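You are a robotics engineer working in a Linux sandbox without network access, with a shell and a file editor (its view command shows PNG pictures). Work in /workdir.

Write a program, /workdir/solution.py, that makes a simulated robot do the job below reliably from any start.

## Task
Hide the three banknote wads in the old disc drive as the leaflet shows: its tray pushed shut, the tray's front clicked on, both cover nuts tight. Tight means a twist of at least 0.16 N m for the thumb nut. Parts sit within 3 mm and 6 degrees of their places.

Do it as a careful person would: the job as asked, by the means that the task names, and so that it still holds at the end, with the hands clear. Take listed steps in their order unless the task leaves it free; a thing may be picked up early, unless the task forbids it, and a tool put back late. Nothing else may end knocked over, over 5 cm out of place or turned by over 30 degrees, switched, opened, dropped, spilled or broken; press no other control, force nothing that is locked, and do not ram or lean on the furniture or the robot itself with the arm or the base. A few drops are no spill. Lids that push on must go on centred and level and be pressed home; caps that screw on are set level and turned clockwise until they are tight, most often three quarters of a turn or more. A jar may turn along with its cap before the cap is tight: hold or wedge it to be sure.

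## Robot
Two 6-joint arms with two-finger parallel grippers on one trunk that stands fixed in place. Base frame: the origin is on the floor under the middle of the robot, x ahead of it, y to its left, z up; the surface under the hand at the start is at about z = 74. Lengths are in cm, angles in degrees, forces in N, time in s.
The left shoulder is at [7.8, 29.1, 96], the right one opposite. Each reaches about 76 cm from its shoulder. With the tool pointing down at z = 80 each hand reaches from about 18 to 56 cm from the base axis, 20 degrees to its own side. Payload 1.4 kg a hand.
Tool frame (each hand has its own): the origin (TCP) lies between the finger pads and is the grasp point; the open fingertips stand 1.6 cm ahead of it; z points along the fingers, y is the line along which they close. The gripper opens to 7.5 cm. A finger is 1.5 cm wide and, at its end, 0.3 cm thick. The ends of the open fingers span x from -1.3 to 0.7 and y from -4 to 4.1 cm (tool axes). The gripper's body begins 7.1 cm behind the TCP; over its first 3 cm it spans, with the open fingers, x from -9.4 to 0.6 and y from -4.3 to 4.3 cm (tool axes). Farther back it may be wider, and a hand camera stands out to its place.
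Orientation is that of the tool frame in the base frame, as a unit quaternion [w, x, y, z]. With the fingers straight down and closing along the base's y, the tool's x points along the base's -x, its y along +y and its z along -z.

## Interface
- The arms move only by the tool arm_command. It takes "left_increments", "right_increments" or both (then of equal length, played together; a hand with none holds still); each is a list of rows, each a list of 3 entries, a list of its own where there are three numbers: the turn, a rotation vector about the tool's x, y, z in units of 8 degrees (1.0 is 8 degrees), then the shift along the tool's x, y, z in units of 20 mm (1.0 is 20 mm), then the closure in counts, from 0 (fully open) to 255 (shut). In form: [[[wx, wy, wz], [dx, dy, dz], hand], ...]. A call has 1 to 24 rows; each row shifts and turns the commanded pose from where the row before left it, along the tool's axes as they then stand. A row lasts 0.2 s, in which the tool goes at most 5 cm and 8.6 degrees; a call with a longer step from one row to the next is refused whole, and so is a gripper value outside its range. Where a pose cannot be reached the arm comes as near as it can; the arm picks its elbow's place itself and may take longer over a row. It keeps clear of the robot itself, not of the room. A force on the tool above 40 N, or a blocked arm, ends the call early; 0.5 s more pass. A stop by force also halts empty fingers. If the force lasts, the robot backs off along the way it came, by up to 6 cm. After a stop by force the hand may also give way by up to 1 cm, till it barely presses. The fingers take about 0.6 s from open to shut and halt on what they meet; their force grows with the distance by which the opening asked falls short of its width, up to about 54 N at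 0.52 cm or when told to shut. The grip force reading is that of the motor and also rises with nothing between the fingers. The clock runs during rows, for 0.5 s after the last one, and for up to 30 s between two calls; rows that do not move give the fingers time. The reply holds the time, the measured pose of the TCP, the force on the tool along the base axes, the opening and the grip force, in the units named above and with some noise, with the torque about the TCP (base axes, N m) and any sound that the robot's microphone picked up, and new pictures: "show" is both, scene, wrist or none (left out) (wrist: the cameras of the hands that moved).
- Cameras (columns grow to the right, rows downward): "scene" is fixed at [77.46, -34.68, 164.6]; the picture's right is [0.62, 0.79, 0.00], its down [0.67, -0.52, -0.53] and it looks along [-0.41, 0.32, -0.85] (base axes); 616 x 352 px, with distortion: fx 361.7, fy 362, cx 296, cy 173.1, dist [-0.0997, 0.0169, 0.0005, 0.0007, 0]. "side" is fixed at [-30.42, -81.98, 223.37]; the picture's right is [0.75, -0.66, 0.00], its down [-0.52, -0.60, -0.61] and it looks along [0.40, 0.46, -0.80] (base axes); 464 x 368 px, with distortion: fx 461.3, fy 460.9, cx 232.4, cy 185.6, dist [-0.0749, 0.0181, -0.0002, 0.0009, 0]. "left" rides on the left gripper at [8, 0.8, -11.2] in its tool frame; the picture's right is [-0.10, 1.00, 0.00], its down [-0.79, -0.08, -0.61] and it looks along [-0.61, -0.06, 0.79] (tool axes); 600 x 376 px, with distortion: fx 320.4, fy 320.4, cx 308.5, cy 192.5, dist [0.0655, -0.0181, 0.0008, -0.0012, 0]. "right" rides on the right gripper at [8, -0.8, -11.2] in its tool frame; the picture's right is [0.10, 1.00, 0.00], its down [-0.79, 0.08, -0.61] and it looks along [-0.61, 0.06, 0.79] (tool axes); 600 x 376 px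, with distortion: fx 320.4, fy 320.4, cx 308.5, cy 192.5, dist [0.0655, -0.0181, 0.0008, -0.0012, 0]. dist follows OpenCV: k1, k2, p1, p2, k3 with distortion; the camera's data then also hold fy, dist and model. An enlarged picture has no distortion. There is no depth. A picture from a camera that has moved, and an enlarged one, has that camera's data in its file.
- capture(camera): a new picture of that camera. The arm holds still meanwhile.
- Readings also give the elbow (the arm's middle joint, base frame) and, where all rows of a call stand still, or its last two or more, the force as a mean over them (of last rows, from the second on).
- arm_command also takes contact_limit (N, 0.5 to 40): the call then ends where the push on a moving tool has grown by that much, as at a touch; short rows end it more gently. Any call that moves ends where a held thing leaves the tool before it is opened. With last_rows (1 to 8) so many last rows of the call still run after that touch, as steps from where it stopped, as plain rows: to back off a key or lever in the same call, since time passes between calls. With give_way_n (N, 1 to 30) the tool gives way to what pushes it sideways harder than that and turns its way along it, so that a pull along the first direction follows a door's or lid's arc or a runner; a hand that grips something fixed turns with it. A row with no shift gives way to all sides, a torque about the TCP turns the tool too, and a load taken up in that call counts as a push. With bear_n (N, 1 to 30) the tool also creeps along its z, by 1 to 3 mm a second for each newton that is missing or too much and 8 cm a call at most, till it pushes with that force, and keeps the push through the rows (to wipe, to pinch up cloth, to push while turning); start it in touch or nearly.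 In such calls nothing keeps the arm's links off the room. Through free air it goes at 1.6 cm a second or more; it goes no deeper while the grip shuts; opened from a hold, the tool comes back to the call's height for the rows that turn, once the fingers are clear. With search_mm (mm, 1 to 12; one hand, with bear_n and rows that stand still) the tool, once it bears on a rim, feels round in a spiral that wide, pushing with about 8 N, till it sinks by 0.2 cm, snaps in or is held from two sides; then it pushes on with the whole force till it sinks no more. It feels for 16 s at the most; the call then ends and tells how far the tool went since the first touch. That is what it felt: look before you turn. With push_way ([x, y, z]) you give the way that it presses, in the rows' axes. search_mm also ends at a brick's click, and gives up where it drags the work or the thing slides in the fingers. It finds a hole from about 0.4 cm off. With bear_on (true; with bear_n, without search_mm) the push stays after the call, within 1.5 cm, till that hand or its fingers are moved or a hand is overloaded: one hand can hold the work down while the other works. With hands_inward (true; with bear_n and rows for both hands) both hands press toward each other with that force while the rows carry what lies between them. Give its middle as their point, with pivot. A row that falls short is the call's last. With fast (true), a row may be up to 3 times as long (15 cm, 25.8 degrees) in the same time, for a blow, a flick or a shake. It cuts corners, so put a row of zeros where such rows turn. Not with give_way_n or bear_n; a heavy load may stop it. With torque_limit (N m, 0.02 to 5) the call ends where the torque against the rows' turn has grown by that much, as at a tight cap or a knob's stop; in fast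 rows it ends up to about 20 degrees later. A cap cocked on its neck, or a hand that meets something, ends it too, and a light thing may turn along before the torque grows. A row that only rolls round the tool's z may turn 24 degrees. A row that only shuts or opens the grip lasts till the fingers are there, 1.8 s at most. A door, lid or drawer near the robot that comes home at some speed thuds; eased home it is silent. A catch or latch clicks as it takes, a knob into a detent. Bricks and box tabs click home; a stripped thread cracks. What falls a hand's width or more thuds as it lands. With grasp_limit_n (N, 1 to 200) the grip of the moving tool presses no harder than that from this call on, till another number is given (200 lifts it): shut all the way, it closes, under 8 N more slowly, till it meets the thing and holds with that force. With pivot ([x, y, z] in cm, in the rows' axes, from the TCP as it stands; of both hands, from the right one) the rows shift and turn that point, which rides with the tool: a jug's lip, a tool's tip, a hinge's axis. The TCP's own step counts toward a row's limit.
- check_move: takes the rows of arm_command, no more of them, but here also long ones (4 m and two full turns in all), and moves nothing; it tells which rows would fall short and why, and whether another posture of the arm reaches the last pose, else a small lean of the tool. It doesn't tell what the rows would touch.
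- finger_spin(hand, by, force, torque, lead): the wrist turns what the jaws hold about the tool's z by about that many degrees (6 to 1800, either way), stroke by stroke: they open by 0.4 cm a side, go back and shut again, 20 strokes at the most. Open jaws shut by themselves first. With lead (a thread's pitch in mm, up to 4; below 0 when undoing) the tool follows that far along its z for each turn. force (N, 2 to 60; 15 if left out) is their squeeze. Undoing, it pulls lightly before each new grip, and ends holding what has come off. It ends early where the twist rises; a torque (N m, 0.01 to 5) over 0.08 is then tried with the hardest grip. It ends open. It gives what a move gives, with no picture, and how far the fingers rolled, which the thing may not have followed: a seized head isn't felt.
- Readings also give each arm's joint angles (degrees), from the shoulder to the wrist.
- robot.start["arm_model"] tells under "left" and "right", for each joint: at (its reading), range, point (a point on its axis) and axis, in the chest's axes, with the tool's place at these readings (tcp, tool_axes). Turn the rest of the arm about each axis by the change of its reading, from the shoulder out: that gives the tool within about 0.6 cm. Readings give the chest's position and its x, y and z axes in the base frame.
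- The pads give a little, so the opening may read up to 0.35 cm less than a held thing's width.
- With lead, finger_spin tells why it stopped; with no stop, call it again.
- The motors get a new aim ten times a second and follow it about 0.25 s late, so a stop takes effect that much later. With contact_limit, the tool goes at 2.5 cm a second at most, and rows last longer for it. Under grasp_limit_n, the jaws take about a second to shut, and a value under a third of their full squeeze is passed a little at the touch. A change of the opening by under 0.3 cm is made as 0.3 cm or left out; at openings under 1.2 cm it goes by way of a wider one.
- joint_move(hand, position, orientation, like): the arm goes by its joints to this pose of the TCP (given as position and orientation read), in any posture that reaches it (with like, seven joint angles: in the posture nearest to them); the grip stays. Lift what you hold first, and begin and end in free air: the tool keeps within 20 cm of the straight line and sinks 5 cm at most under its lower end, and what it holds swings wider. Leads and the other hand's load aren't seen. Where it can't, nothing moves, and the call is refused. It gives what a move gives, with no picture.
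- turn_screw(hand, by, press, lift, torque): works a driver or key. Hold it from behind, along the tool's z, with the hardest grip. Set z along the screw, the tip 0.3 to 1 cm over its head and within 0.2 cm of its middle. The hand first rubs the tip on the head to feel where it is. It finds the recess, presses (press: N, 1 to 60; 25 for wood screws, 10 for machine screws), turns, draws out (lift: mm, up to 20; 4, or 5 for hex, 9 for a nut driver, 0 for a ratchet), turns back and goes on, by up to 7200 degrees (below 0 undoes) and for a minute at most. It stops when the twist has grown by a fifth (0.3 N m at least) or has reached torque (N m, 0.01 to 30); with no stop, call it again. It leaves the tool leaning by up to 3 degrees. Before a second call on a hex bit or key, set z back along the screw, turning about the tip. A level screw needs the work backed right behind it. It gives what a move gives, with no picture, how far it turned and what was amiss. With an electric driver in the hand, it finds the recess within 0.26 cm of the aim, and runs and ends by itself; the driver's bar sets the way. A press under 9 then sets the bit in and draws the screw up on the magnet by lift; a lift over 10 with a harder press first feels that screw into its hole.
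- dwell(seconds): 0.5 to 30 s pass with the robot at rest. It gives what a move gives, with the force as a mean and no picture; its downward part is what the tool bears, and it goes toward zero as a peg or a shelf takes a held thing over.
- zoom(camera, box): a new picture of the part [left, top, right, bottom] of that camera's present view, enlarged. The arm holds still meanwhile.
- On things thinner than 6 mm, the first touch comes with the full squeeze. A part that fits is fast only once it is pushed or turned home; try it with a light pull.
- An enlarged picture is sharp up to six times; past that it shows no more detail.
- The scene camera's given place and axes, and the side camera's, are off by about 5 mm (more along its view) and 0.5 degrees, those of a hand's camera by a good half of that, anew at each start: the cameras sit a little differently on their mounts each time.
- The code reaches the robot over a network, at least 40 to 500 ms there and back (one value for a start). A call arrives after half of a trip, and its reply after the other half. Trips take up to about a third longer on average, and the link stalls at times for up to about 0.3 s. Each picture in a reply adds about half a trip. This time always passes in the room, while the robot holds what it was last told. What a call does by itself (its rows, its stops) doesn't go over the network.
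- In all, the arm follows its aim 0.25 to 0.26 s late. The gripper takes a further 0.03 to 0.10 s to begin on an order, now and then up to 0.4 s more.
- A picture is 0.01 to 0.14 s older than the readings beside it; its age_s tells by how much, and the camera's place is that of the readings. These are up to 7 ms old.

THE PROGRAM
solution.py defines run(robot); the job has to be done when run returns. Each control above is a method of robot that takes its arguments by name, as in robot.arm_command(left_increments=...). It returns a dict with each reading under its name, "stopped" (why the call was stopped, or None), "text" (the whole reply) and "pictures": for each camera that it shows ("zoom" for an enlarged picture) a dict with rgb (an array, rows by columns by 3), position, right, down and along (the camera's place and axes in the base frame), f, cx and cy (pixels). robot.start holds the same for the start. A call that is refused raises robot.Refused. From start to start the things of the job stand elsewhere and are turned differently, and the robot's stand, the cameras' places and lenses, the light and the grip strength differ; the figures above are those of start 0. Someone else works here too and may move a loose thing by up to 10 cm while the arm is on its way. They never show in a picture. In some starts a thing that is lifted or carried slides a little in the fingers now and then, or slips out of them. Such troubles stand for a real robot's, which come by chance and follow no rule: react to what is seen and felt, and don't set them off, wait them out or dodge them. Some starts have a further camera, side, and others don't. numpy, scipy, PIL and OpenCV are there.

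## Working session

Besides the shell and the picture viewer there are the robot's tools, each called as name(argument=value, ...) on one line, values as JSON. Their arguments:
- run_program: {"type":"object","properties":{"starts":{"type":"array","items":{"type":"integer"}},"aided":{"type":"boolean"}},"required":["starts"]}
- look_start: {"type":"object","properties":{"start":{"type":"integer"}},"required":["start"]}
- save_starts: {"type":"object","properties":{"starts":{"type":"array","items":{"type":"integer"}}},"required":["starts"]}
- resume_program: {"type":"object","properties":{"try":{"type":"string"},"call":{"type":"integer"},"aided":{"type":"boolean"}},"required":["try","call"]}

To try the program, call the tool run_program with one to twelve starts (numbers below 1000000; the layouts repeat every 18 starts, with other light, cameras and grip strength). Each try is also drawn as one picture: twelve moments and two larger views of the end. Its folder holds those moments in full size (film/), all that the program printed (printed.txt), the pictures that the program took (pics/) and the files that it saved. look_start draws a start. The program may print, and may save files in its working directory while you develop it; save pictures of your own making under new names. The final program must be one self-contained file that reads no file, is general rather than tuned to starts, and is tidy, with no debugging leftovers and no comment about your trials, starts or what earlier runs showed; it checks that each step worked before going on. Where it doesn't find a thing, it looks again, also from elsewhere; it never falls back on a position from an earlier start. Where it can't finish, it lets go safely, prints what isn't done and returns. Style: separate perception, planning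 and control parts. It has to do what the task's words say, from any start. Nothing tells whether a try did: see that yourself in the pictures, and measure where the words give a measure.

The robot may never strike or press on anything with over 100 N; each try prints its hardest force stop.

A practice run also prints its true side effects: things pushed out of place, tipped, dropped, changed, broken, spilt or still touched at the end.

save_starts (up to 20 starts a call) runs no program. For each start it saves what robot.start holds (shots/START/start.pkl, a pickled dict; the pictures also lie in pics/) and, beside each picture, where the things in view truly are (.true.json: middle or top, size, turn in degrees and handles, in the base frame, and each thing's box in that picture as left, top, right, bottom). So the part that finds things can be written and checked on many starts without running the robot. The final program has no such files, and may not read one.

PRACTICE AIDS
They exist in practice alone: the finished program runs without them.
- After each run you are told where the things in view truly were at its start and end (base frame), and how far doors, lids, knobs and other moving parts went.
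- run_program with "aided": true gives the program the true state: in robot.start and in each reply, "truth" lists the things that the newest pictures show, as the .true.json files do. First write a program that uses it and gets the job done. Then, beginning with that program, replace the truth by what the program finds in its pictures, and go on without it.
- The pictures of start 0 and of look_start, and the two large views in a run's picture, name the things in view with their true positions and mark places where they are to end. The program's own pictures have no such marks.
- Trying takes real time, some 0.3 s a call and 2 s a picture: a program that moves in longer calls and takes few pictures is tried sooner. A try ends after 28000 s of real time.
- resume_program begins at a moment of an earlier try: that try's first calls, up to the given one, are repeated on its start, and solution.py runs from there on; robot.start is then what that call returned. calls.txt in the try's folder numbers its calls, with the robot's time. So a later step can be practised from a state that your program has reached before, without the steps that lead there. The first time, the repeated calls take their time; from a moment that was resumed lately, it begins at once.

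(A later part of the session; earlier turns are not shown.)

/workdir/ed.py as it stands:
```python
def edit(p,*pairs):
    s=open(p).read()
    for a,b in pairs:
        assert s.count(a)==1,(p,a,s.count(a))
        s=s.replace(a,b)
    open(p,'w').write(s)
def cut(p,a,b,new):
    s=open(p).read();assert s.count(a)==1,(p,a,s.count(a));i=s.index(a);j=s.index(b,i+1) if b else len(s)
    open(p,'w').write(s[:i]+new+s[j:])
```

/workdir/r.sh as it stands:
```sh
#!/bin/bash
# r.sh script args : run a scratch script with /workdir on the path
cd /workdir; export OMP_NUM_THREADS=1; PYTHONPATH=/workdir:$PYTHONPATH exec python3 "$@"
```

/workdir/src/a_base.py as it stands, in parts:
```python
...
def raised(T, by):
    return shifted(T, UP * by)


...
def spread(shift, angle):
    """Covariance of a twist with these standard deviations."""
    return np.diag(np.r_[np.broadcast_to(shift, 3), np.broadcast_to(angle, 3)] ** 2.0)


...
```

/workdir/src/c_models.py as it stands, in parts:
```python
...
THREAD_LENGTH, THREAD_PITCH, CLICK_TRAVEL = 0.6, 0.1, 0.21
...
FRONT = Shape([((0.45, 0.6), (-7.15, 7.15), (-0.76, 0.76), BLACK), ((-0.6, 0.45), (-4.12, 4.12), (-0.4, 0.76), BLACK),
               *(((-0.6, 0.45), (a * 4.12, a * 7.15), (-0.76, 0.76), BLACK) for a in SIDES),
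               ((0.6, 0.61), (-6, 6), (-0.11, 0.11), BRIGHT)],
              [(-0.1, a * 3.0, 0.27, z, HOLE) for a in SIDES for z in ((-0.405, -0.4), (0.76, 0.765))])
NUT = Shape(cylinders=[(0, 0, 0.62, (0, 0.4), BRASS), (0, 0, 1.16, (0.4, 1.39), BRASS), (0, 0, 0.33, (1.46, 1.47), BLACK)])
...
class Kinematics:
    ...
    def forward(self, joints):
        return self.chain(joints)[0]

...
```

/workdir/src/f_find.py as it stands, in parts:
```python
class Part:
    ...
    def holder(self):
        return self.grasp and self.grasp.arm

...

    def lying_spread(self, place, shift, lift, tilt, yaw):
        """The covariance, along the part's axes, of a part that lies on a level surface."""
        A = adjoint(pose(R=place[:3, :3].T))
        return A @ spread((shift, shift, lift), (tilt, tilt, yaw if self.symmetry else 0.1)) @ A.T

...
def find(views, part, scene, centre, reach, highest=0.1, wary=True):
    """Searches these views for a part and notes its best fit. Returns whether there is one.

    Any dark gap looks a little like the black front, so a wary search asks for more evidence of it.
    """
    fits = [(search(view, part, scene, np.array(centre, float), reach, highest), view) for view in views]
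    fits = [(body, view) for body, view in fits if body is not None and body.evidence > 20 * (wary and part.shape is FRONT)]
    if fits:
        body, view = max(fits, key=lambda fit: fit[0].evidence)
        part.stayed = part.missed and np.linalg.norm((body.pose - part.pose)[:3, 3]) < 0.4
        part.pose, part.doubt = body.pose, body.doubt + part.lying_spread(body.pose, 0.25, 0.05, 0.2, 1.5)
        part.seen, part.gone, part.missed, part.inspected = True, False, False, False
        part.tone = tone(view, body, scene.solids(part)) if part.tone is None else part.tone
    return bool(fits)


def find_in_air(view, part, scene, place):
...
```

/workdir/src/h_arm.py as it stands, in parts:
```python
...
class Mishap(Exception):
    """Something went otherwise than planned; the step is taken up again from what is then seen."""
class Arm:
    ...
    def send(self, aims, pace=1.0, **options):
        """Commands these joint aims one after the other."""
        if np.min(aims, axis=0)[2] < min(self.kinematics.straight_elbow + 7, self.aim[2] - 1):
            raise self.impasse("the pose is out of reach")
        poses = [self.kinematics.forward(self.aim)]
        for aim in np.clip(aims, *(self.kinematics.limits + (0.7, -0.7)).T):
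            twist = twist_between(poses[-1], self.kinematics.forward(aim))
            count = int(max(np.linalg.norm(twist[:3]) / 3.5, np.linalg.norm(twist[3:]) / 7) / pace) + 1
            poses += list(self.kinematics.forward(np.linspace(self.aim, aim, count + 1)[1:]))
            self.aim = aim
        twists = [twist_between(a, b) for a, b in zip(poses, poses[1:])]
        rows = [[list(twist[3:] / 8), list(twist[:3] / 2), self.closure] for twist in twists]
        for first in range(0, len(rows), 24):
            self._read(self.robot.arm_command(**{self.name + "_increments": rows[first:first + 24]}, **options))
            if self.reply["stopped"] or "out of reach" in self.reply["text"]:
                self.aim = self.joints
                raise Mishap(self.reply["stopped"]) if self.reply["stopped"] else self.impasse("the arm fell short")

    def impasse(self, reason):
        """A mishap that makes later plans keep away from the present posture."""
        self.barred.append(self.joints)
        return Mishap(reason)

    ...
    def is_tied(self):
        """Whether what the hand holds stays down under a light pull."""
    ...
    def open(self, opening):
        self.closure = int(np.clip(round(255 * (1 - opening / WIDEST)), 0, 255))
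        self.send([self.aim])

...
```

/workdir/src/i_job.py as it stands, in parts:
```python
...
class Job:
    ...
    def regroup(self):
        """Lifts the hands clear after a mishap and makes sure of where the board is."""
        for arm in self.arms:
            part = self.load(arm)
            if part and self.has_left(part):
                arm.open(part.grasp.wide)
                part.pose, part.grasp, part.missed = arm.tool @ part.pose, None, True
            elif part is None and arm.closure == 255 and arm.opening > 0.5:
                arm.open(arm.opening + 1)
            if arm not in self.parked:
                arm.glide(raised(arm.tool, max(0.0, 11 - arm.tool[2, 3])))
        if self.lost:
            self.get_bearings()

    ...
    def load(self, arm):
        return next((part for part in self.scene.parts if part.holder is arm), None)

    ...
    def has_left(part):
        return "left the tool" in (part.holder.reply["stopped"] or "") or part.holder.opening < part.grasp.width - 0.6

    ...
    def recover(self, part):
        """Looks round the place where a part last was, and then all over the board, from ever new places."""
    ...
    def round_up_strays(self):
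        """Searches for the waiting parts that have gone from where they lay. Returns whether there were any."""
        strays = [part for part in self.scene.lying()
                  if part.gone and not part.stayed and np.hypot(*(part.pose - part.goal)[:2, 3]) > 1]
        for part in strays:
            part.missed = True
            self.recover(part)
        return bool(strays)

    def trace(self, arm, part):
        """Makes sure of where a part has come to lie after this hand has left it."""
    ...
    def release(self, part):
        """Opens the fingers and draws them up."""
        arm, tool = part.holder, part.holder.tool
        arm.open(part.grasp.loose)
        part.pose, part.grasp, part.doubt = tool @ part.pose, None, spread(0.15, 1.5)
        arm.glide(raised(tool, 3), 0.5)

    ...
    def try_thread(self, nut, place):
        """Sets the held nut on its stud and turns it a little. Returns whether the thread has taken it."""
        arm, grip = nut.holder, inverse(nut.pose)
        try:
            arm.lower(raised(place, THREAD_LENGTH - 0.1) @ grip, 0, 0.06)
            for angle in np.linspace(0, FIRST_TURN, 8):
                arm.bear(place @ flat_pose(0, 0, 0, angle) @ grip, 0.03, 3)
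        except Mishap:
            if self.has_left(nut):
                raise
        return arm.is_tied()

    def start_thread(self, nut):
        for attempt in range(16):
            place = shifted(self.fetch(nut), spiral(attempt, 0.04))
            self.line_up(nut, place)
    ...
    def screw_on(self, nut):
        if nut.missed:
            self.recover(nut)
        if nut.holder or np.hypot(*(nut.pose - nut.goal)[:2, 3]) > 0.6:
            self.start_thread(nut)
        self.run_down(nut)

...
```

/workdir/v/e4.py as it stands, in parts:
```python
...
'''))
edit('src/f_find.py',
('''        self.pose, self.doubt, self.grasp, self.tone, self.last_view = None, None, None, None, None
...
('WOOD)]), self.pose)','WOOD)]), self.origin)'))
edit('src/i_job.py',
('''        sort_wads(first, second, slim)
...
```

```bash
cd /workdir && awk '/===== 9/{p=1} p' runs/041_start93/log.txt | cut -c1-210 | head -190
```

```text
===== 9 second nut tight call 662 cpu 132
 662  screw_on thumb nut
 662    start_thread thumb nut
 662      fetch thumb nut
 662        transfer thumb nut -> (<left p20 h-60 w2.3> [5.20 8.70 4.38 y60.0 t0.0] True) (0) 
 662        pick thumb nut <left p20 h-60 w2.3>
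 665          look left 0.70 [ 0.06  0.02  0.04  0.07 -0.18  0.04] nut:0.88/33[-13.30 -20.36 0.03 y-0.0 t0.1]
 665          round_up_strays 
 665          round_up_strays  -> False (0) 
 667          look left 0.68 [ 0.01  0.08 -0.1   0.2   0.04  0.01] nut:0.87/35[-13.31 -20.35 0.03 y-0.0 t0.1]
 667          round_up_strays 
 667          round_up_strays  -> False (0) 
 668          settle [-13.50 -20.02 3.83 y-60.0 t159.9] 0.15 -> None (0) [-0.01 -0.06 -0.04 -0.39 -0.02 -0.38]
 670          look left 0.71 [-0.1  -0.05 -0.02 -0.01  0.1  -0.12] nut:0.85/37[-13.25 -20.28 0.04 y-0.0 t0.2]
 670          round_up_strays 
 670          round_up_strays  -> False (0) 
 670          settle [-13.44 -19.95 2.04 y-60.0 t159.8] 0.09 2.00 -> None (0) [-0.08  0.01  0.15 -0.24  0.06 -0.45]
 671          shut 60 -> None (1) (2.28, 51.1)
 673          look left 0.64 [ 0.02  0.02 -0.    0.04 -0.04  0.01] nut*:0.89/26[-13.34 -20.15 1.80 y-0.1 t0.1]
 673        pick  -> True (11) 
 673      fetch  -> [5.20 8.70 4.38 y60.0 t0.0] (11) 
 673      line_up thumb nut [5.20 8.70 4.38 y60.0 t0.0]
 675        look left 0.71 [ 0.01 -0.    0.03 -0.06 -0.02  0.01] cover:0.69/54 nut*:0.90/26[4.73 8.96 7.12 y60.3 t1.0]
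 677        settle [4.79 8.69 8.23 y0.5 t161.1] 0.15 1.16 3 -> None (2) [ 0.02  0.1  -0.13 -0.    0.27 -0.07]
 678        look left 0.73 [ 0.05  0.03  0.01 -0.05 -0.06  0.11] cover:0.74/43 nut*:0.90/26[5.22 8.63 6.70 y60.0 t0.2]
 680        settle [4.79 8.69 7.28 y0.5 t161.1] 0.15 1.16 3 -> None (2) [-0.11  0.07  0.16  0.    0.19 -0.11]
 681        look left 0.70 [ 0.01  0.03 -0.    0.01 -0.01  0.04] cover:0.62/48 nut*:0.88/26[5.27 8.56 5.46 y60.1 t0.1]
 687        settle [4.79 8.69 7.28 y0.5 t161.1] 0.06 1.16 -> None (6) [ 0.03  0.05  0.05 -0.04 -0.01 -0.07]
 688        look left 0.71 [-0.01 -0.03 -0.01 -0.03  0.   -0.  ] cover:0.64/50 nut*:0.87/26[5.19 8.64 5.60 y59.9 t0.1]
 688      try_thread thumb nut [5.20 8.70 4.38 y60.0 t0.0]
 709        lower [4.79 8.69 6.53 y0.5 t161.0] 0 0.06 -> 0.19 (21) [-0.06  0.05 -0.19 -0.22 -0.32  0.15]
 719        is_tied  -> False (2) 
 719      try_thread  -> False (31) 
 719      fetch thumb nut
 719      fetch  -> [5.20 8.70 4.38 y60.0 t0.0] (0) 
 719      line_up thumb nut [5.17 8.73 4.38 y60.0 t0.0]
 720        look left 0.80 [-0.11 -0.07  0.03 -0.06  0.16 -0.13] front:0.82/55 cover:0.87/91 nut:0.72/9 nut*:0.89/26[5.54 8.68 5.64 y12.3 t5.6]
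 724        settle [5.03 8.71 7.29 y0.4 t166.2] 0.15 1.16 3 -> None (4) [-0.05 -0.18  0.03  0.14 -0.18 -0.18]
 725        look left 0.79 [-0.01 -0.   -0.   -0.03  0.03 -0.03] cover:0.79/48 nut*:0.91/26[5.12 8.97 5.65 y60.3 t0.1]
 735        settle [5.06 8.70 7.27 y0.4 t166.5] 0.06 1.16 -> None (10) [-0.02 -0.01  0.14  0.13  0.4  -0.11]
 736        look left 0.80 [ 0.04  0.04  0.02 -0.01 -0.05  0.07] cover:0.80/45 nut*:0.91/26[5.06 8.68 5.42 y60.0 t0.2]
Starting over: the thumb nut has slid in the fingers
 736  regroup 
===== 9 second nut tight call 737 cpu 135
 737  screw_on thumb nut
 737    start_thread thumb nut
 737      fetch thumb nut
 737      fetch  -> [5.20 8.70 4.38 y30.0 t0.0] (0) 
 737      line_up thumb nut [5.20 8.70 4.38 y30.0 t0.0]
 739        look left 0.77 [ 0.    0.04  0.03  0.01 -0.    0.1 ] front:0.76/36 cover:0.83/112 nut*:0.90/26[5.14 8.77 7.68 y30.2 t0.3]
 741        settle [5.09 8.73 8.22 y-29.6 t166.6] 0.15 1.16 3 -> None (2) [ 0.09 -0.02 -0.09 -0.31 -0.33 -0.04]
 742        look left 0.75 [ 0.    0.01  0.01 -0.04 -0.    0.04] front:0.74/35 cover:0.79/90 nut*:0.91/26[5.04 8.75 6.54 y30.0 t0.8]
 743        settle [5.09 8.74 7.27 y-29.6 t166.6] 0.15 1.16 3 -> None (1) [ 0.02  0.01 -0.15 -0.21 -0.58  0.04]
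 744        look left 0.77 [-0.01  0.03 -0.01  0.02  0.03  0.02] front:0.75/33 cover:0.83/89 nut*:0.91/26[5.11 8.71 5.69 y30.0 t0.8]
 747        settle [5.09 8.74 7.27 y-29.6 t166.6] 0.06 1.16 -> None (3) [-0.02 -0.02  0.04 -0.21 -0.61 -0.1 ]
 748        look left 0.76 [ 0.   -0.02  0.   -0.02 -0.02 -0.02] front:0.76/33 cover:0.80/90 nut*:0.88/26[5.20 8.66 5.60 y30.0 t0.6]
 748      try_thread thumb nut [5.20 8.70 4.38 y30.0 t0.0]
 760        lower [5.09 8.74 6.52 y-29.6 t166.6] 0 0.06 -> 0.17 (12) [ 0.02 -0.03 -0.17 -0.26 -0.61 -0.04]
 772        is_tied  -> True (4) 
 772      try_thread  -> True (24) 
 772      release thumb nut
 773        SHORT ["left hand out of reach, approached as far as the arm can: row 1 (row 1: the arm can't take that pose from this posture; short by 0.0 cm and 3.0 degrees)"]
Starting over: the arm fell short
 773  regroup 
===== 9 second nut tight call 774 cpu 136
 774  screw_on thumb nut
 774    start_thread thumb nut
 774      fetch thumb nut
 774      fetch  -> [5.20 8.70 4.38 y30.0 t0.0] (0) 
 774      line_up thumb nut [5.20 8.70 4.38 y30.0 t0.0]
 776        look left 0.75 [0.01 0.08 0.01 0.05 0.02 0.1 ] front:0.75/37 cover:0.79/112 nut*:0.02/39[5.07 8.40 8.44 y29.9 t0.1]
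 780        settle [5.09 8.74 8.22 y-29.6 t166.6] 0.15 1.16 3 -> None (4) [ 0.09  0.19 -0.34 -0.01 -0.32  0.01]
 781        look left 0.72 [-0.07 -0.06 -0.03 -0.04  0.14 -0.12] front:0.73/36 cover:0.79/108 nut*:0.07/39[5.15 8.45 6.83 y29.9 t0.4]
 784        settle [5.09 8.74 7.27 y-29.6 t166.6] 0.15 1.16 3 -> None (3) [ 0.13  0.12  0.05 -0.24 -0.52  0.16]
 785        look left 0.76 [ 0.07  0.08  0.02  0.03 -0.1   0.14] front:0.74/33 cover:0.84/82 nut*:0.92/37[5.07 8.74 5.03 y29.8 t1.3]
 790        settle [5.19 8.43 8.07 y-29.5 t165.6] 0.06 1.16 -> None (5) [-0.02  0.02  0.07 -0.39 -0.66 -0.18]
 791        look left 0.68 [-0.05 -0.07  0.   -0.09  0.07 -0.09] front:0.68/34 cover:0.75/81 nut*:0.92/36[5.11 8.91 5.03 y30.0 t1.7]
 801        settle [5.20 8.23 8.60 y-29.4 t164.7] 0.06 1.16 -> None (10) [-0.09  0.03 -0.21 -0.21 -0.3   0.04]
 802        look left 0.73 [-0.02 -0.03 -0.03 -0.01  0.03 -0.03] front:0.75/36 cover:0.83/102 nut*:0.90/38[5.10 8.84 5.06 y29.8 t1.2]
 804        settle [5.33 8.07 9.40 y-29.3 t163.7] 0.06 1.16 -> None (2) [-0.01  0.02  0.03 -0.23 -0.28 -0.15]
 804      try_thread thumb nut [5.20 8.70 4.38 y30.0 t0.0]
 809        lower [5.33 8.07 8.65 y-29.3 t163.7] 0 0.06 -> 0.02 (5) [ 0.14 -0.34 -0.02 -0.78 -1.01 -0.3 ]
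 818        is_tied  -> False (1) 
 818      try_thread  -> False (14) 
 818      fetch thumb nut
 818      fetch  -> [5.20 8.70 4.38 y30.0 t0.0] (0) 
 818      line_up thumb nut [5.17 8.73 4.38 y30.0 t0.0]
 820        look left 0.74 [ 0.02  0.01  0.01  0.01 -0.03  0.01] front:0.76/39 cover:0.76/111 nut*:0.01/38[5.38 8.68 7.88 y30.1 t0.5]
 823        settle [5.30 8.09 10.35 y-29.3 t163.7] 0.15 1.16 3 -> None (3) [-0.01  0.01 -0.1  -0.13 -0.53  0.1 ]
 824        look left 0.80 [ 0.02 -0.02  0.   -0.05 -0.03  0.01] front:0.76/38 cover:0.87/104 nut*:0.87/37[5.01 8.84 5.17 y29.8 t1.3]
 825        settle [5.26 8.03 10.73 y-29.2 t163.1] 0.15 1.16 3 -> None (1) [-0.04 -0.1   0.22 -0.26 -0.87 -0.23]
 826        look left 0.81 [-0.02 -0.   -0.02  0.02  0.04 -0.04] front:0.77/38 cover:0.87/105 nut*:0.90/36[5.07 8.82 5.09 y30.0 t1.2]
 826      try_thread thumb nut [5.17 8.73 4.38 y30.0 t0.0]
 827        lower [5.21 8.04 10.28 y-29.1 t163.0] 0 0.06 -> -0.07 (1) [-0.04  0.16  0.07 -0.59 -0.68  0.1 ]
 837        is_tied  -> False (2) 
 837      try_thread  -> False (11) 
 837      fetch thumb nut
 837      fetch  -> [5.20 8.70 4.38 y30.0 t0.0] (0) 
 837      line_up thumb nut [5.20 8.64 4.38 y30.0 t0.0]
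 839        look left 0.77 [-0.03  0.   -0.01 -0.02  0.09 -0.02] front:0.77/43 cover:0.80/110 nut*:0.05/36[5.11 8.65 7.80 y29.7 t0.1]
 841        settle [5.24 7.95 11.98 y-29.1 t163.0] 0.15 1.16 3 -> None (2) [ 0.04  0.1  -0.09 -0.05 -0.5   0.02]
 842        look left 0.79 [ 0.06  0.08  0.03  0.06 -0.11  0.11] front:0.76/41 cover:0.82/105 nut*:0.88/35[5.05 8.72 5.11 y29.9 t1.3]
 845        settle [5.27 7.87 12.43 y-29.0 t162.1] 0.15 1.16 3 -> None (3) [-0.02  0.09  0.13 -0.37 -0.79  0.02]
 846        look left 0.80 [-0.03  0.01 -0.03  0.02  0.07 -0.02] front:0.76/41 cover:0.84/103 nut*:0.88/35[5.11 8.72 5.02 y29.8 t2.4]
 852        settle [5.12 7.86 12.98 y-28.9 t160.6] 0.06 1.16 -> None (6) [ 0.02 -0.02  0.08 -0.53 -1.03 -0.01]
 853        look left 0.81 [-0.04 -0.09  0.02 -0.13  0.04 -0.14] front:0.75/43 cover:0.87/104 nut*:0.88/35[5.05 8.89 5.08 y29.8 t2.7]
 855        settle [4.93 7.83 13.33 y-28.8 t159.3] 0.06 1.16 -> None (2) [-0.01 -0.01 -0.03 -0.53 -1.35 -0.2 ]
 856        look left 0.83 [-0.03 -0.03 -0.02 -0.    0.04 -0.09] front:0.75/45 cover:0.89/101 nut*:0.88/34[5.09 8.84 5.01 y30.0 t2.7]
 859        settle [4.72 7.85 13.89 y-28.7 t158.0] 0.06 1.16 -> None (3) [ 0.02  0.   -0.09 -0.34 -0.88  0.02]
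 859      try_thread thumb nut [5.20 8.64 4.38 y30.0 t0.0]
 866        lower [4.72 7.85 13.14 y-28.7 t158.0] 0 0.06 -> -0.01 (7) [-0.1  -0.17  0.01 -0.19 -0.84 -0.08]
 876        is_tied  -> False (2) 
 876      try_thread  -> False (17) 
 876      fetch thumb nut
 876      fetch  -> [5.20 8.70 4.38 y90.0 t0.0] (0) 
 876      line_up thumb nut [5.24 8.75 4.38 y90.0 t0.0]
 879        look left 0.89 [-0.04 -0.   -0.04 -0.01  0.12  0.01] cover:0.83/10 nut*:0.51/29[3.70 7.79 7.17 y89.0 t11.7]
 881        settle [5.72 8.00 15.57 y31.3 t146.3] 0.15 1.16 3 -> None (2) [ 0.07 -0.09 -0.19  0.51  0.44 -0.02]
 882        look left 0.84 [ 0.01 -0.01  0.   -0.05 -0.02  0.04] nut*:0.63/14[3.59 7.70 6.80 y89.0 t10.7]
 884        settle [5.98 8.13 14.88 y31.3 t135.4] 0.15 1.16 3 -> None (2) [ 0.05  0.1  -0.26  0.47  0.37 -0.1 ]
 885        look left 0.76 [ 0.01 -0.01  0.01 -0.02 -0.03 -0.  ] nut*:0.11/13[5.37 8.49 6.02 y90.2 t0.9]
 888        settle [5.98 8.13 14.88 y31.3 t135.4] 0.06 1.16 -> None (3) [-0.02  0.03  0.08 -0.08 -0.1   0.16]
 889        look left 0.76 [ 0.01  0.    0.01 -0.   -0.03  0.01] nut*:0.46/3[4.32 8.14 5.89 y88.6 t12.5]
 899        settle [5.28 7.69 14.64 y31.3 t122.8] 0.06 1.16 -> None (10) [-0.01 -0.03  0.05 -0.07  0.05 -0.02]
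 900        look left 0.22 [ 0.  0.  0.  0.  0. -0.] nut*:0.33/3[5.23 8.87 5.58 y90.1 t0.2]
 903        settle [5.28 7.69 14.64 y31.3 t122.8] 0.06 1.16 -> None (3) [-0.   -0.03  0.06 -0.11 -0.02 -0.03]
 903      try_thread thumb nut [5.24 8.75 4.38 y90.0 t0.0]
 912        lower [5.28 7.69 13.89 y31.3 t122.8] 0 0.06 -> 0.02 (9) [ 0.14  0.01 -0.02 -0.69 -0.89  0.24]
 922        is_tied  -> False (2) 
 922      try_thread  -> False (19) 
 922      place_aside thumb nut -> [-13.00 31.00 0.00 y120.0 t0.0] (0) 
 922      set_down thumb nut [-13.00 31.00 0.00 y120.0 t0.0]
 925        look left 0.78 [ 0.05 -0.05  0.01 -0.15 -0.11 -0.04] nut*:0.22/3[-12.82 30.83 1.79 y120.3 t0.3]
 927        settle [-12.43 30.10 9.81 y61.3 t122.8] 0.15 1.16 3 -> None (2) [ 0.06  0.12  0.1  -0.04 -0.8  -0.01]
 931        lower [-12.43 30.10 8.46 y61.3 t122.8] 0 0.50 -> -0.13 (4) [ 0.16 -0.01  0.13 -0.15 -0.99 -0.2 ]
 931        release thumb nut
 934        look left 0.78 [ 0.02 -0.03 -0.   -0.07 -0.03 -0.04] 
 934        find (View) thumb nut Scene [-13.32  31.03] 12 5.50 -> False (0) ('[-13.32 31.03 -0.67 y120.2 t1.0]', array([ 0.4 , -1.25], dtype=float32))
 934      fetch thumb nut
 934        recover thumb nut
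 934          view_from [[-17.66  18.03   0.  ] [-17.66  44.03   0.  ] [ -8.99  18.03   0.  ] [ -8.99  44.03   0.  ]] [-22.98  31.03  24.14] None
 937            look left 0.75 [ 0.05 -0.05  0.   -0.13 -0.09  0.06] cover:0.90/32 nut:0.62/24
 937          view_from  -> View (3) 
 937          find (View) thumb nut Scene (-13.32 31.03) (14 21) 5.50 -> False (0) ('[-13.32 31.03 -0.67 y120.2 t1.0]', array([ 0.4 , -1.25], dtype=float32))
 937          view_from [[-20.33   8.     0.  ] [-20.33  40.     0.  ] [ -9.67   8.     0.  ] [ -9.67  40.     0.  ]] [-26.88  24.    29.71] None
 939            look left 0.81 [ 0.01 -0.04 -0.   -0.11 -0.03  0.02] front:0.77/31 cover:0.94/58 nut:0.31/2
 939          view_from  -> View (2) 
 939          find (View) thumb nut Scene (-15.00 24.00) (14 21) 5.50 -> False (0) ('[-13.32 31.03 -0.67 y120.2 t1.0]', array([ 0.4 , -1.25], dtype=float32))
 939          view_from [[-14.33   8.     0.  ] [-14.33  40.     0.  ] [ -3.67   8.     0.  ] [ -3.67  40.     0.  ]] [-20.88  24.    29.71] None
 941            look left 0.81 [ 0.03 -0.07  0.01 -0.16 -0.08 -0.04] front:0.72/15 cover:0.93/73 nut:0.73/20
 941          view_from  -> View (2) 
 941          find (View) thumb nut Scene (-9.00 24.00) (14 21) 5.50 -> False (0) ('[-13.32 31.03 -0.67 y120.2 t1.0]', array([ 0.4 , -1.25], dtype=float32))
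 941          view_from [[-8.33  8.    0.  ] [-8.33 40.    0.  ] [ 2.33  8.    0.  ] [ 2.33 40.    0.  ]] [-14.88  24.    29.71] None
 943            look left 0.79 [-0.01 -0.02  0.01 -0.06  0.01 -0.01] cover:0.90/74 nut:0.72/24
 943          view_from  -> View (2) 
 943          find (View) thumb nut Scene (-3.00 24.00) (14 21) 5.50 -> False (0) ('[-13.32 31.03 -0.67 y120.2 t1.0]', array([ 0.4 , -1.25], dtype=float32))
 943          view_from [[-2.33  8.    0.  ] [-2.33 40.    0.  ] [ 8.33  8.    0.  ] [ 8.33 40.    0.  ]] [-8.88 24.   29.71] None
 945            look left 0.85 [ 0.01 -0.05  0.03 -0.11 -0.05  0.02] cover:0.91/79 nut:0.74/24
 945          view_from  -> View (2) 
 945          find (View) thumb nut Scene (3.00 24.00) (14 21) 5.50 -> True (0) ('[5.62 8.20 4.17 y-0.0 t0.0]', array([ 0.4 , -1.25], dtype=float32))
 945        transfer thumb nut -> (<left p20 h-0 w2.3> [5.20 8.70 4.38 y30.0 t0.0] True) (0) 
 945        pick thumb nut <left p20 h-0 w2.3>
 947          look left 0.75 [-0.01  0.01 -0.01  0.    0.03  0.04] front:0.23/1 cover:0.89/21 nut:0.54/33[5.78 8.56 4.19 y0.0 t0.0]
 947          round_up_strays 
 947          round_up_strays  -> False (0) 
 949          look left 0.69 [-0.03 -0.08 -0.04 -0.06  0.03 -0.08] cover:0.84/32 nut:0.42/35[5.83 8.57 4.20 y-0.0 t0.0]
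 949          find (View) thumb nut Scene [5.78 8.56] 12 5.50 -> False (0) ('[5.78 8.56 4.19 y0.0 t0.0]', array([ 0.4 , -1.25], dtype=float32))
 949        pick  -> False (4) 
 949        recover thumb nut
 949          view_from [[ 1.44 -4.44  0.  ] [ 1.44 21.56  0.  ] [10.11 -4.44  0.  ] [10.11 21.56  0.  ]] [-3.88  8.56 24.14] None
 951            look left 0.79 [-0.07 -0.02  0.02  0.11  0.1  -0.07] cover:0.85/45
 951          view_from  -> View (2) 
 951          find (View) thumb nut Scene (5.78 8.56) (14 21) 5.50 -> True (0) ('[5.59 8.66 4.17 y0.0 t0.0]', array([ 0.4 , -1.25], dtype=float32))
 951        transfer thumb nut -> (<left p20 h-0 w2.3> [5.20 8.70 4.38 y30.0 t0.0] True) (0) 
 951        pick thumb nut <left p20 h-0 w2.3>
 953          look left 0.75 [ 0.01  0.02 -0.02 -0.03 -0.    0.09] cover:0.85/28 nut:0.57/32[5.80 8.63 4.19 y0.0 t0.0]
 953          round_up_strays 
 953          round_up_strays  -> False (0) 
 955          look left 0.68 [ 0.   -0.01 -0.04 -0.01  0.    0.02] cover:0.79/33 nut:0.42/35[5.85 8.59 4.20 y-0.0 t0.0]
 955          round_up_strays 
 955          round_up_strays  -> False (0) 
 957          settle [5.42 8.63 7.99 y0.0 t160.0] 0.15 -> None (1) [-0.07  0.05 -0.06  0.16 -0.02 -0.12]
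 959          look left 0.60 [ 0.02  0.04 -0.02  0.05 -0.03  0.02] cover:0.69/41 nut:0.26/36[5.82 8.61 4.19 y-0.0 t0.0]
 959          round_up_strays 
 959          round_up_strays  -> False (0) 
 961          settle [5.42 8.63 6.19 y0.0 t160.0] 0.09 2.00 -> None (2) [ 0.08 -0.03  0.04 -0.11 -0.19 -0.09]
 962          shut 60 -> None (1) (2.25, 51.1)
 964          look left 0.68 [ 0.02  0.02 -0.01  0.01 -0.03  0.05] cover:0.58/46 nut*:0.62/26[5.94 8.55 4.96 y-0.3 t7.6]
 964        pick  -> True (13) 
 964        place_aside thumb nut -> [-13.00 19.00 0.00 y-0.0 t0.0] (0) 
```

View /workdir/runs/041_start93/film.png

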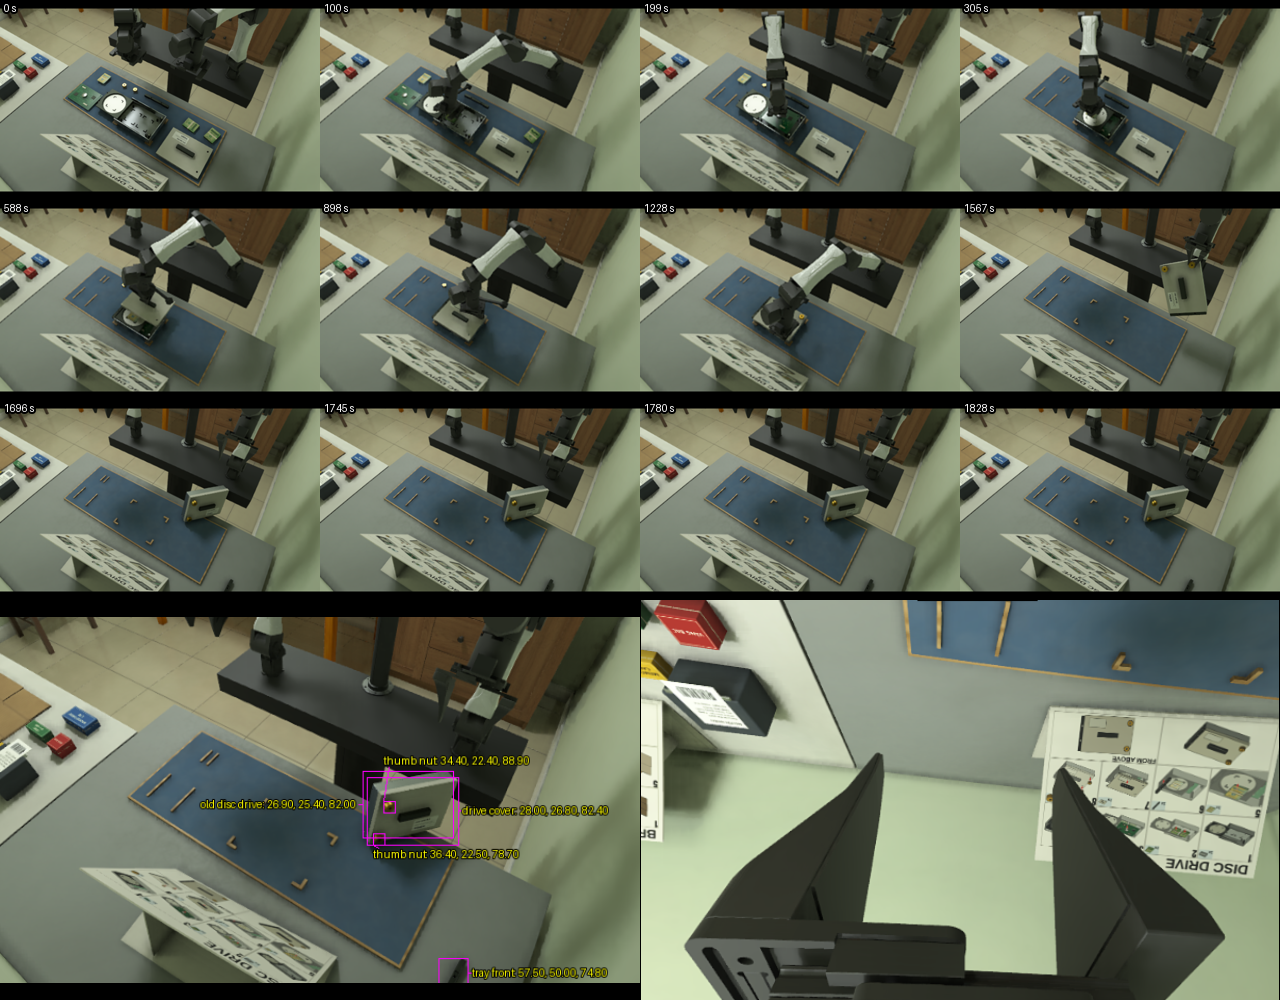

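```bash
cd /workdir && cat > v/e5.py <<'EOF'
from ed import *
edit('src/i_job.py',
('''        arm, tool = part.holder, part.holder.tool
        arm.open(part.grasp.loose)
        part.pose, part.grasp, part.doubt = tool @ part.pose, None, spread(0.15, 1.5)
''','''        arm, tool, opening = part.holder, part.holder.tool, part.grasp.loose
        part.pose, part.grasp, part.doubt = tool @ part.pose, None, spread(0.15, 1.5)
        arm.open(opening)
'''),
('''                arm.open(part.grasp.wide)
                part.pose, part.grasp, part.missed = arm.tool @ part.pose, None, True
            elif part is None and arm.closure == 255 and arm.opening > 0.5:
''','''                part.pose, part.grasp, part.missed = arm.tool @ part.pose, None, True
            if self.load(arm) is None and arm.closure == 255 and arm.opening > 0.2:
'''),
('''                self.recover(part)
            if part.shape is FRONT and not''','''                self.recover(part)
            if part.is_on_stud():
                raise Mishap("the nut is on its stud already")
            if part.shape is FRONT and not'''),
('''        """Sets the held nut on its stud and turns it a little. Returns whether the thread has taken it."""''',
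 '''        """Sets the held nut on its stud and turns it a little. Returns False if it is sure to be free of the thread."""'''),
('''        except Mishap:
            if self.has_left(nut):
                raise
        return arm.is_tied()
''','''        except Mishap:
            if self.has_left(nut):
                raise
        try:
            return arm.is_tied()
        except Mishap:
            return True
'''),
('''        if nut.holder or np.hypot(*(nut.pose - nut.goal)[:2, 3]) > 0.6:''','''        if not nut.is_on_stud():'''))
edit('src/f_find.py',
('''    def lying_spread(''','''    def is_on_stud(self):
        """Whether it is a nut that stands too near its stud's axis to be beside the stud."""
        return self.shape is NUT and self.holder is None and np.hypot(*(self.pose - self.goal)[:2, 3]) < 1.3

    def lying_spread('''),
('''if part.tone is None else part.tone
''','''if part.tone is None else part.tone
        if part.is_on_stud():
            part.pose, part.doubt = raised(part.goal, THREAD_LENGTH / 2), spread((0.05, 0.05, 0.3), 0.3)
'''))
edit('src/h_arm.py',
('''        poses = [self.kinematics.forward(self.aim)]
''','''        poses, moving = [self.kinematics.forward(self.aim)], abs(np.subtract(aims, self.aim)).max() > 0.5
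'''),
('''            if self.reply["stopped"] or "out of reach" in self.reply["text"]:
                self.aim = self.joints
                raise Mishap(self.reply["stopped"]) if self.reply["stopped"] else self.impasse("the arm fell short")
''','''            stopped, short = self.reply["stopped"], "out of reach" in self.reply["text"]
            if stopped or short:
                self.aim = self.joints
            if stopped or (short and moving):
                raise Mishap(stopped) if stopped else self.impasse("the arm fell short")
'''))
EOF
./r.sh v/e5.py; grep -h -B6 -A1 "SHORT" runs/04[01]*/log.txt | cut -c1-200 | head -150
```

```text
 428        look left 0.73 [-0.02  0.03  0.01  0.07  0.04 -0.  ] cover:0.77/61 nut*:0.68/28[-5.25 8.69 5.57 y60.1 t0.3]
 428      try_thread thumb nut [-5.20 8.70 4.38 y60.0 t0.0]
 439        lower [-5.20 8.82 6.65 y-90.1 t179.5] 0 0.06 -> 0.09 (11) [-0.    0.03 -0.09 -0.15 -0.11  0.17]
 451        is_tied  -> True (4) 
 451      try_thread  -> True (23) 
 451      release thumb nut
 452        SHORT ["left hand out of reach, approached as far as the arm can: row 1 (row 1: the arm can't take that pose from this posture; short by 0.0 cm and 3.0 degrees)"]
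Starting over: the arm fell short
--
 748        look left 0.76 [ 0.   -0.02  0.   -0.02 -0.02 -0.02] front:0.76/33 cover:0.80/90 nut*:0.88/26[5.20 8.66 5.60 y30.0 t0.6]
 748      try_thread thumb nut [5.20 8.70 4.38 y30.0 t0.0]
 760        lower [5.09 8.74 6.52 y-29.6 t166.6] 0 0.06 -> 0.17 (12) [ 0.02 -0.03 -0.17 -0.26 -0.61 -0.04]
 772        is_tied  -> True (4) 
 772      try_thread  -> True (24) 
 772      release thumb nut
 773        SHORT ["left hand out of reach, approached as far as the arm can: row 1 (row 1: the arm can't take that pose from this posture; short by 0.0 cm and 3.0 degrees)"]
Starting over: the arm fell short
--
===== 9 second nut tight call 974 cpu 175
 974  screw_on thumb nut
 974    start_thread thumb nut
 974      fetch thumb nut
 974      fetch  -> [5.20 8.70 4.38 y60.0 t0.0] (0) 
 974      line_up thumb nut [5.20 8.70 4.38 y60.0 t0.0]
 975        SHORT ['left hand out of reach, approached as far as the arm can: row 22 (row 22: joint 4 at its end (1 is at the shoulder); short by 1.1 cm and 1.0 degrees)']
Starting over: the arm fell short
--
 597        look right 0.69 [-0.    0.05  0.04  0.03 -0.06  0.04] cover:0.78/67 nut*:0.77/24[-5.26 8.71 5.46 y-30.1 t0.5]
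 597      try_thread thumb nut [-5.23 8.73 4.38 y-30.0 t0.0]
 604        lower [-5.41 8.43 6.85 y60.0 t155.7] 0 0.06 -> 0.14 (7) [ 0.08 -0.07 -0.14  0.25 -0.23 -0.11]
 616        is_tied  -> True (4) 
 616      try_thread  -> True (19) 
 616      release thumb nut
 617        SHORT ["right hand out of reach, approached as far as the arm can: row 1 (row 1: the arm can't take that pose from this posture; short by 0.0 cm and 3.0 degrees)"]
Starting over: the arm fell short
```

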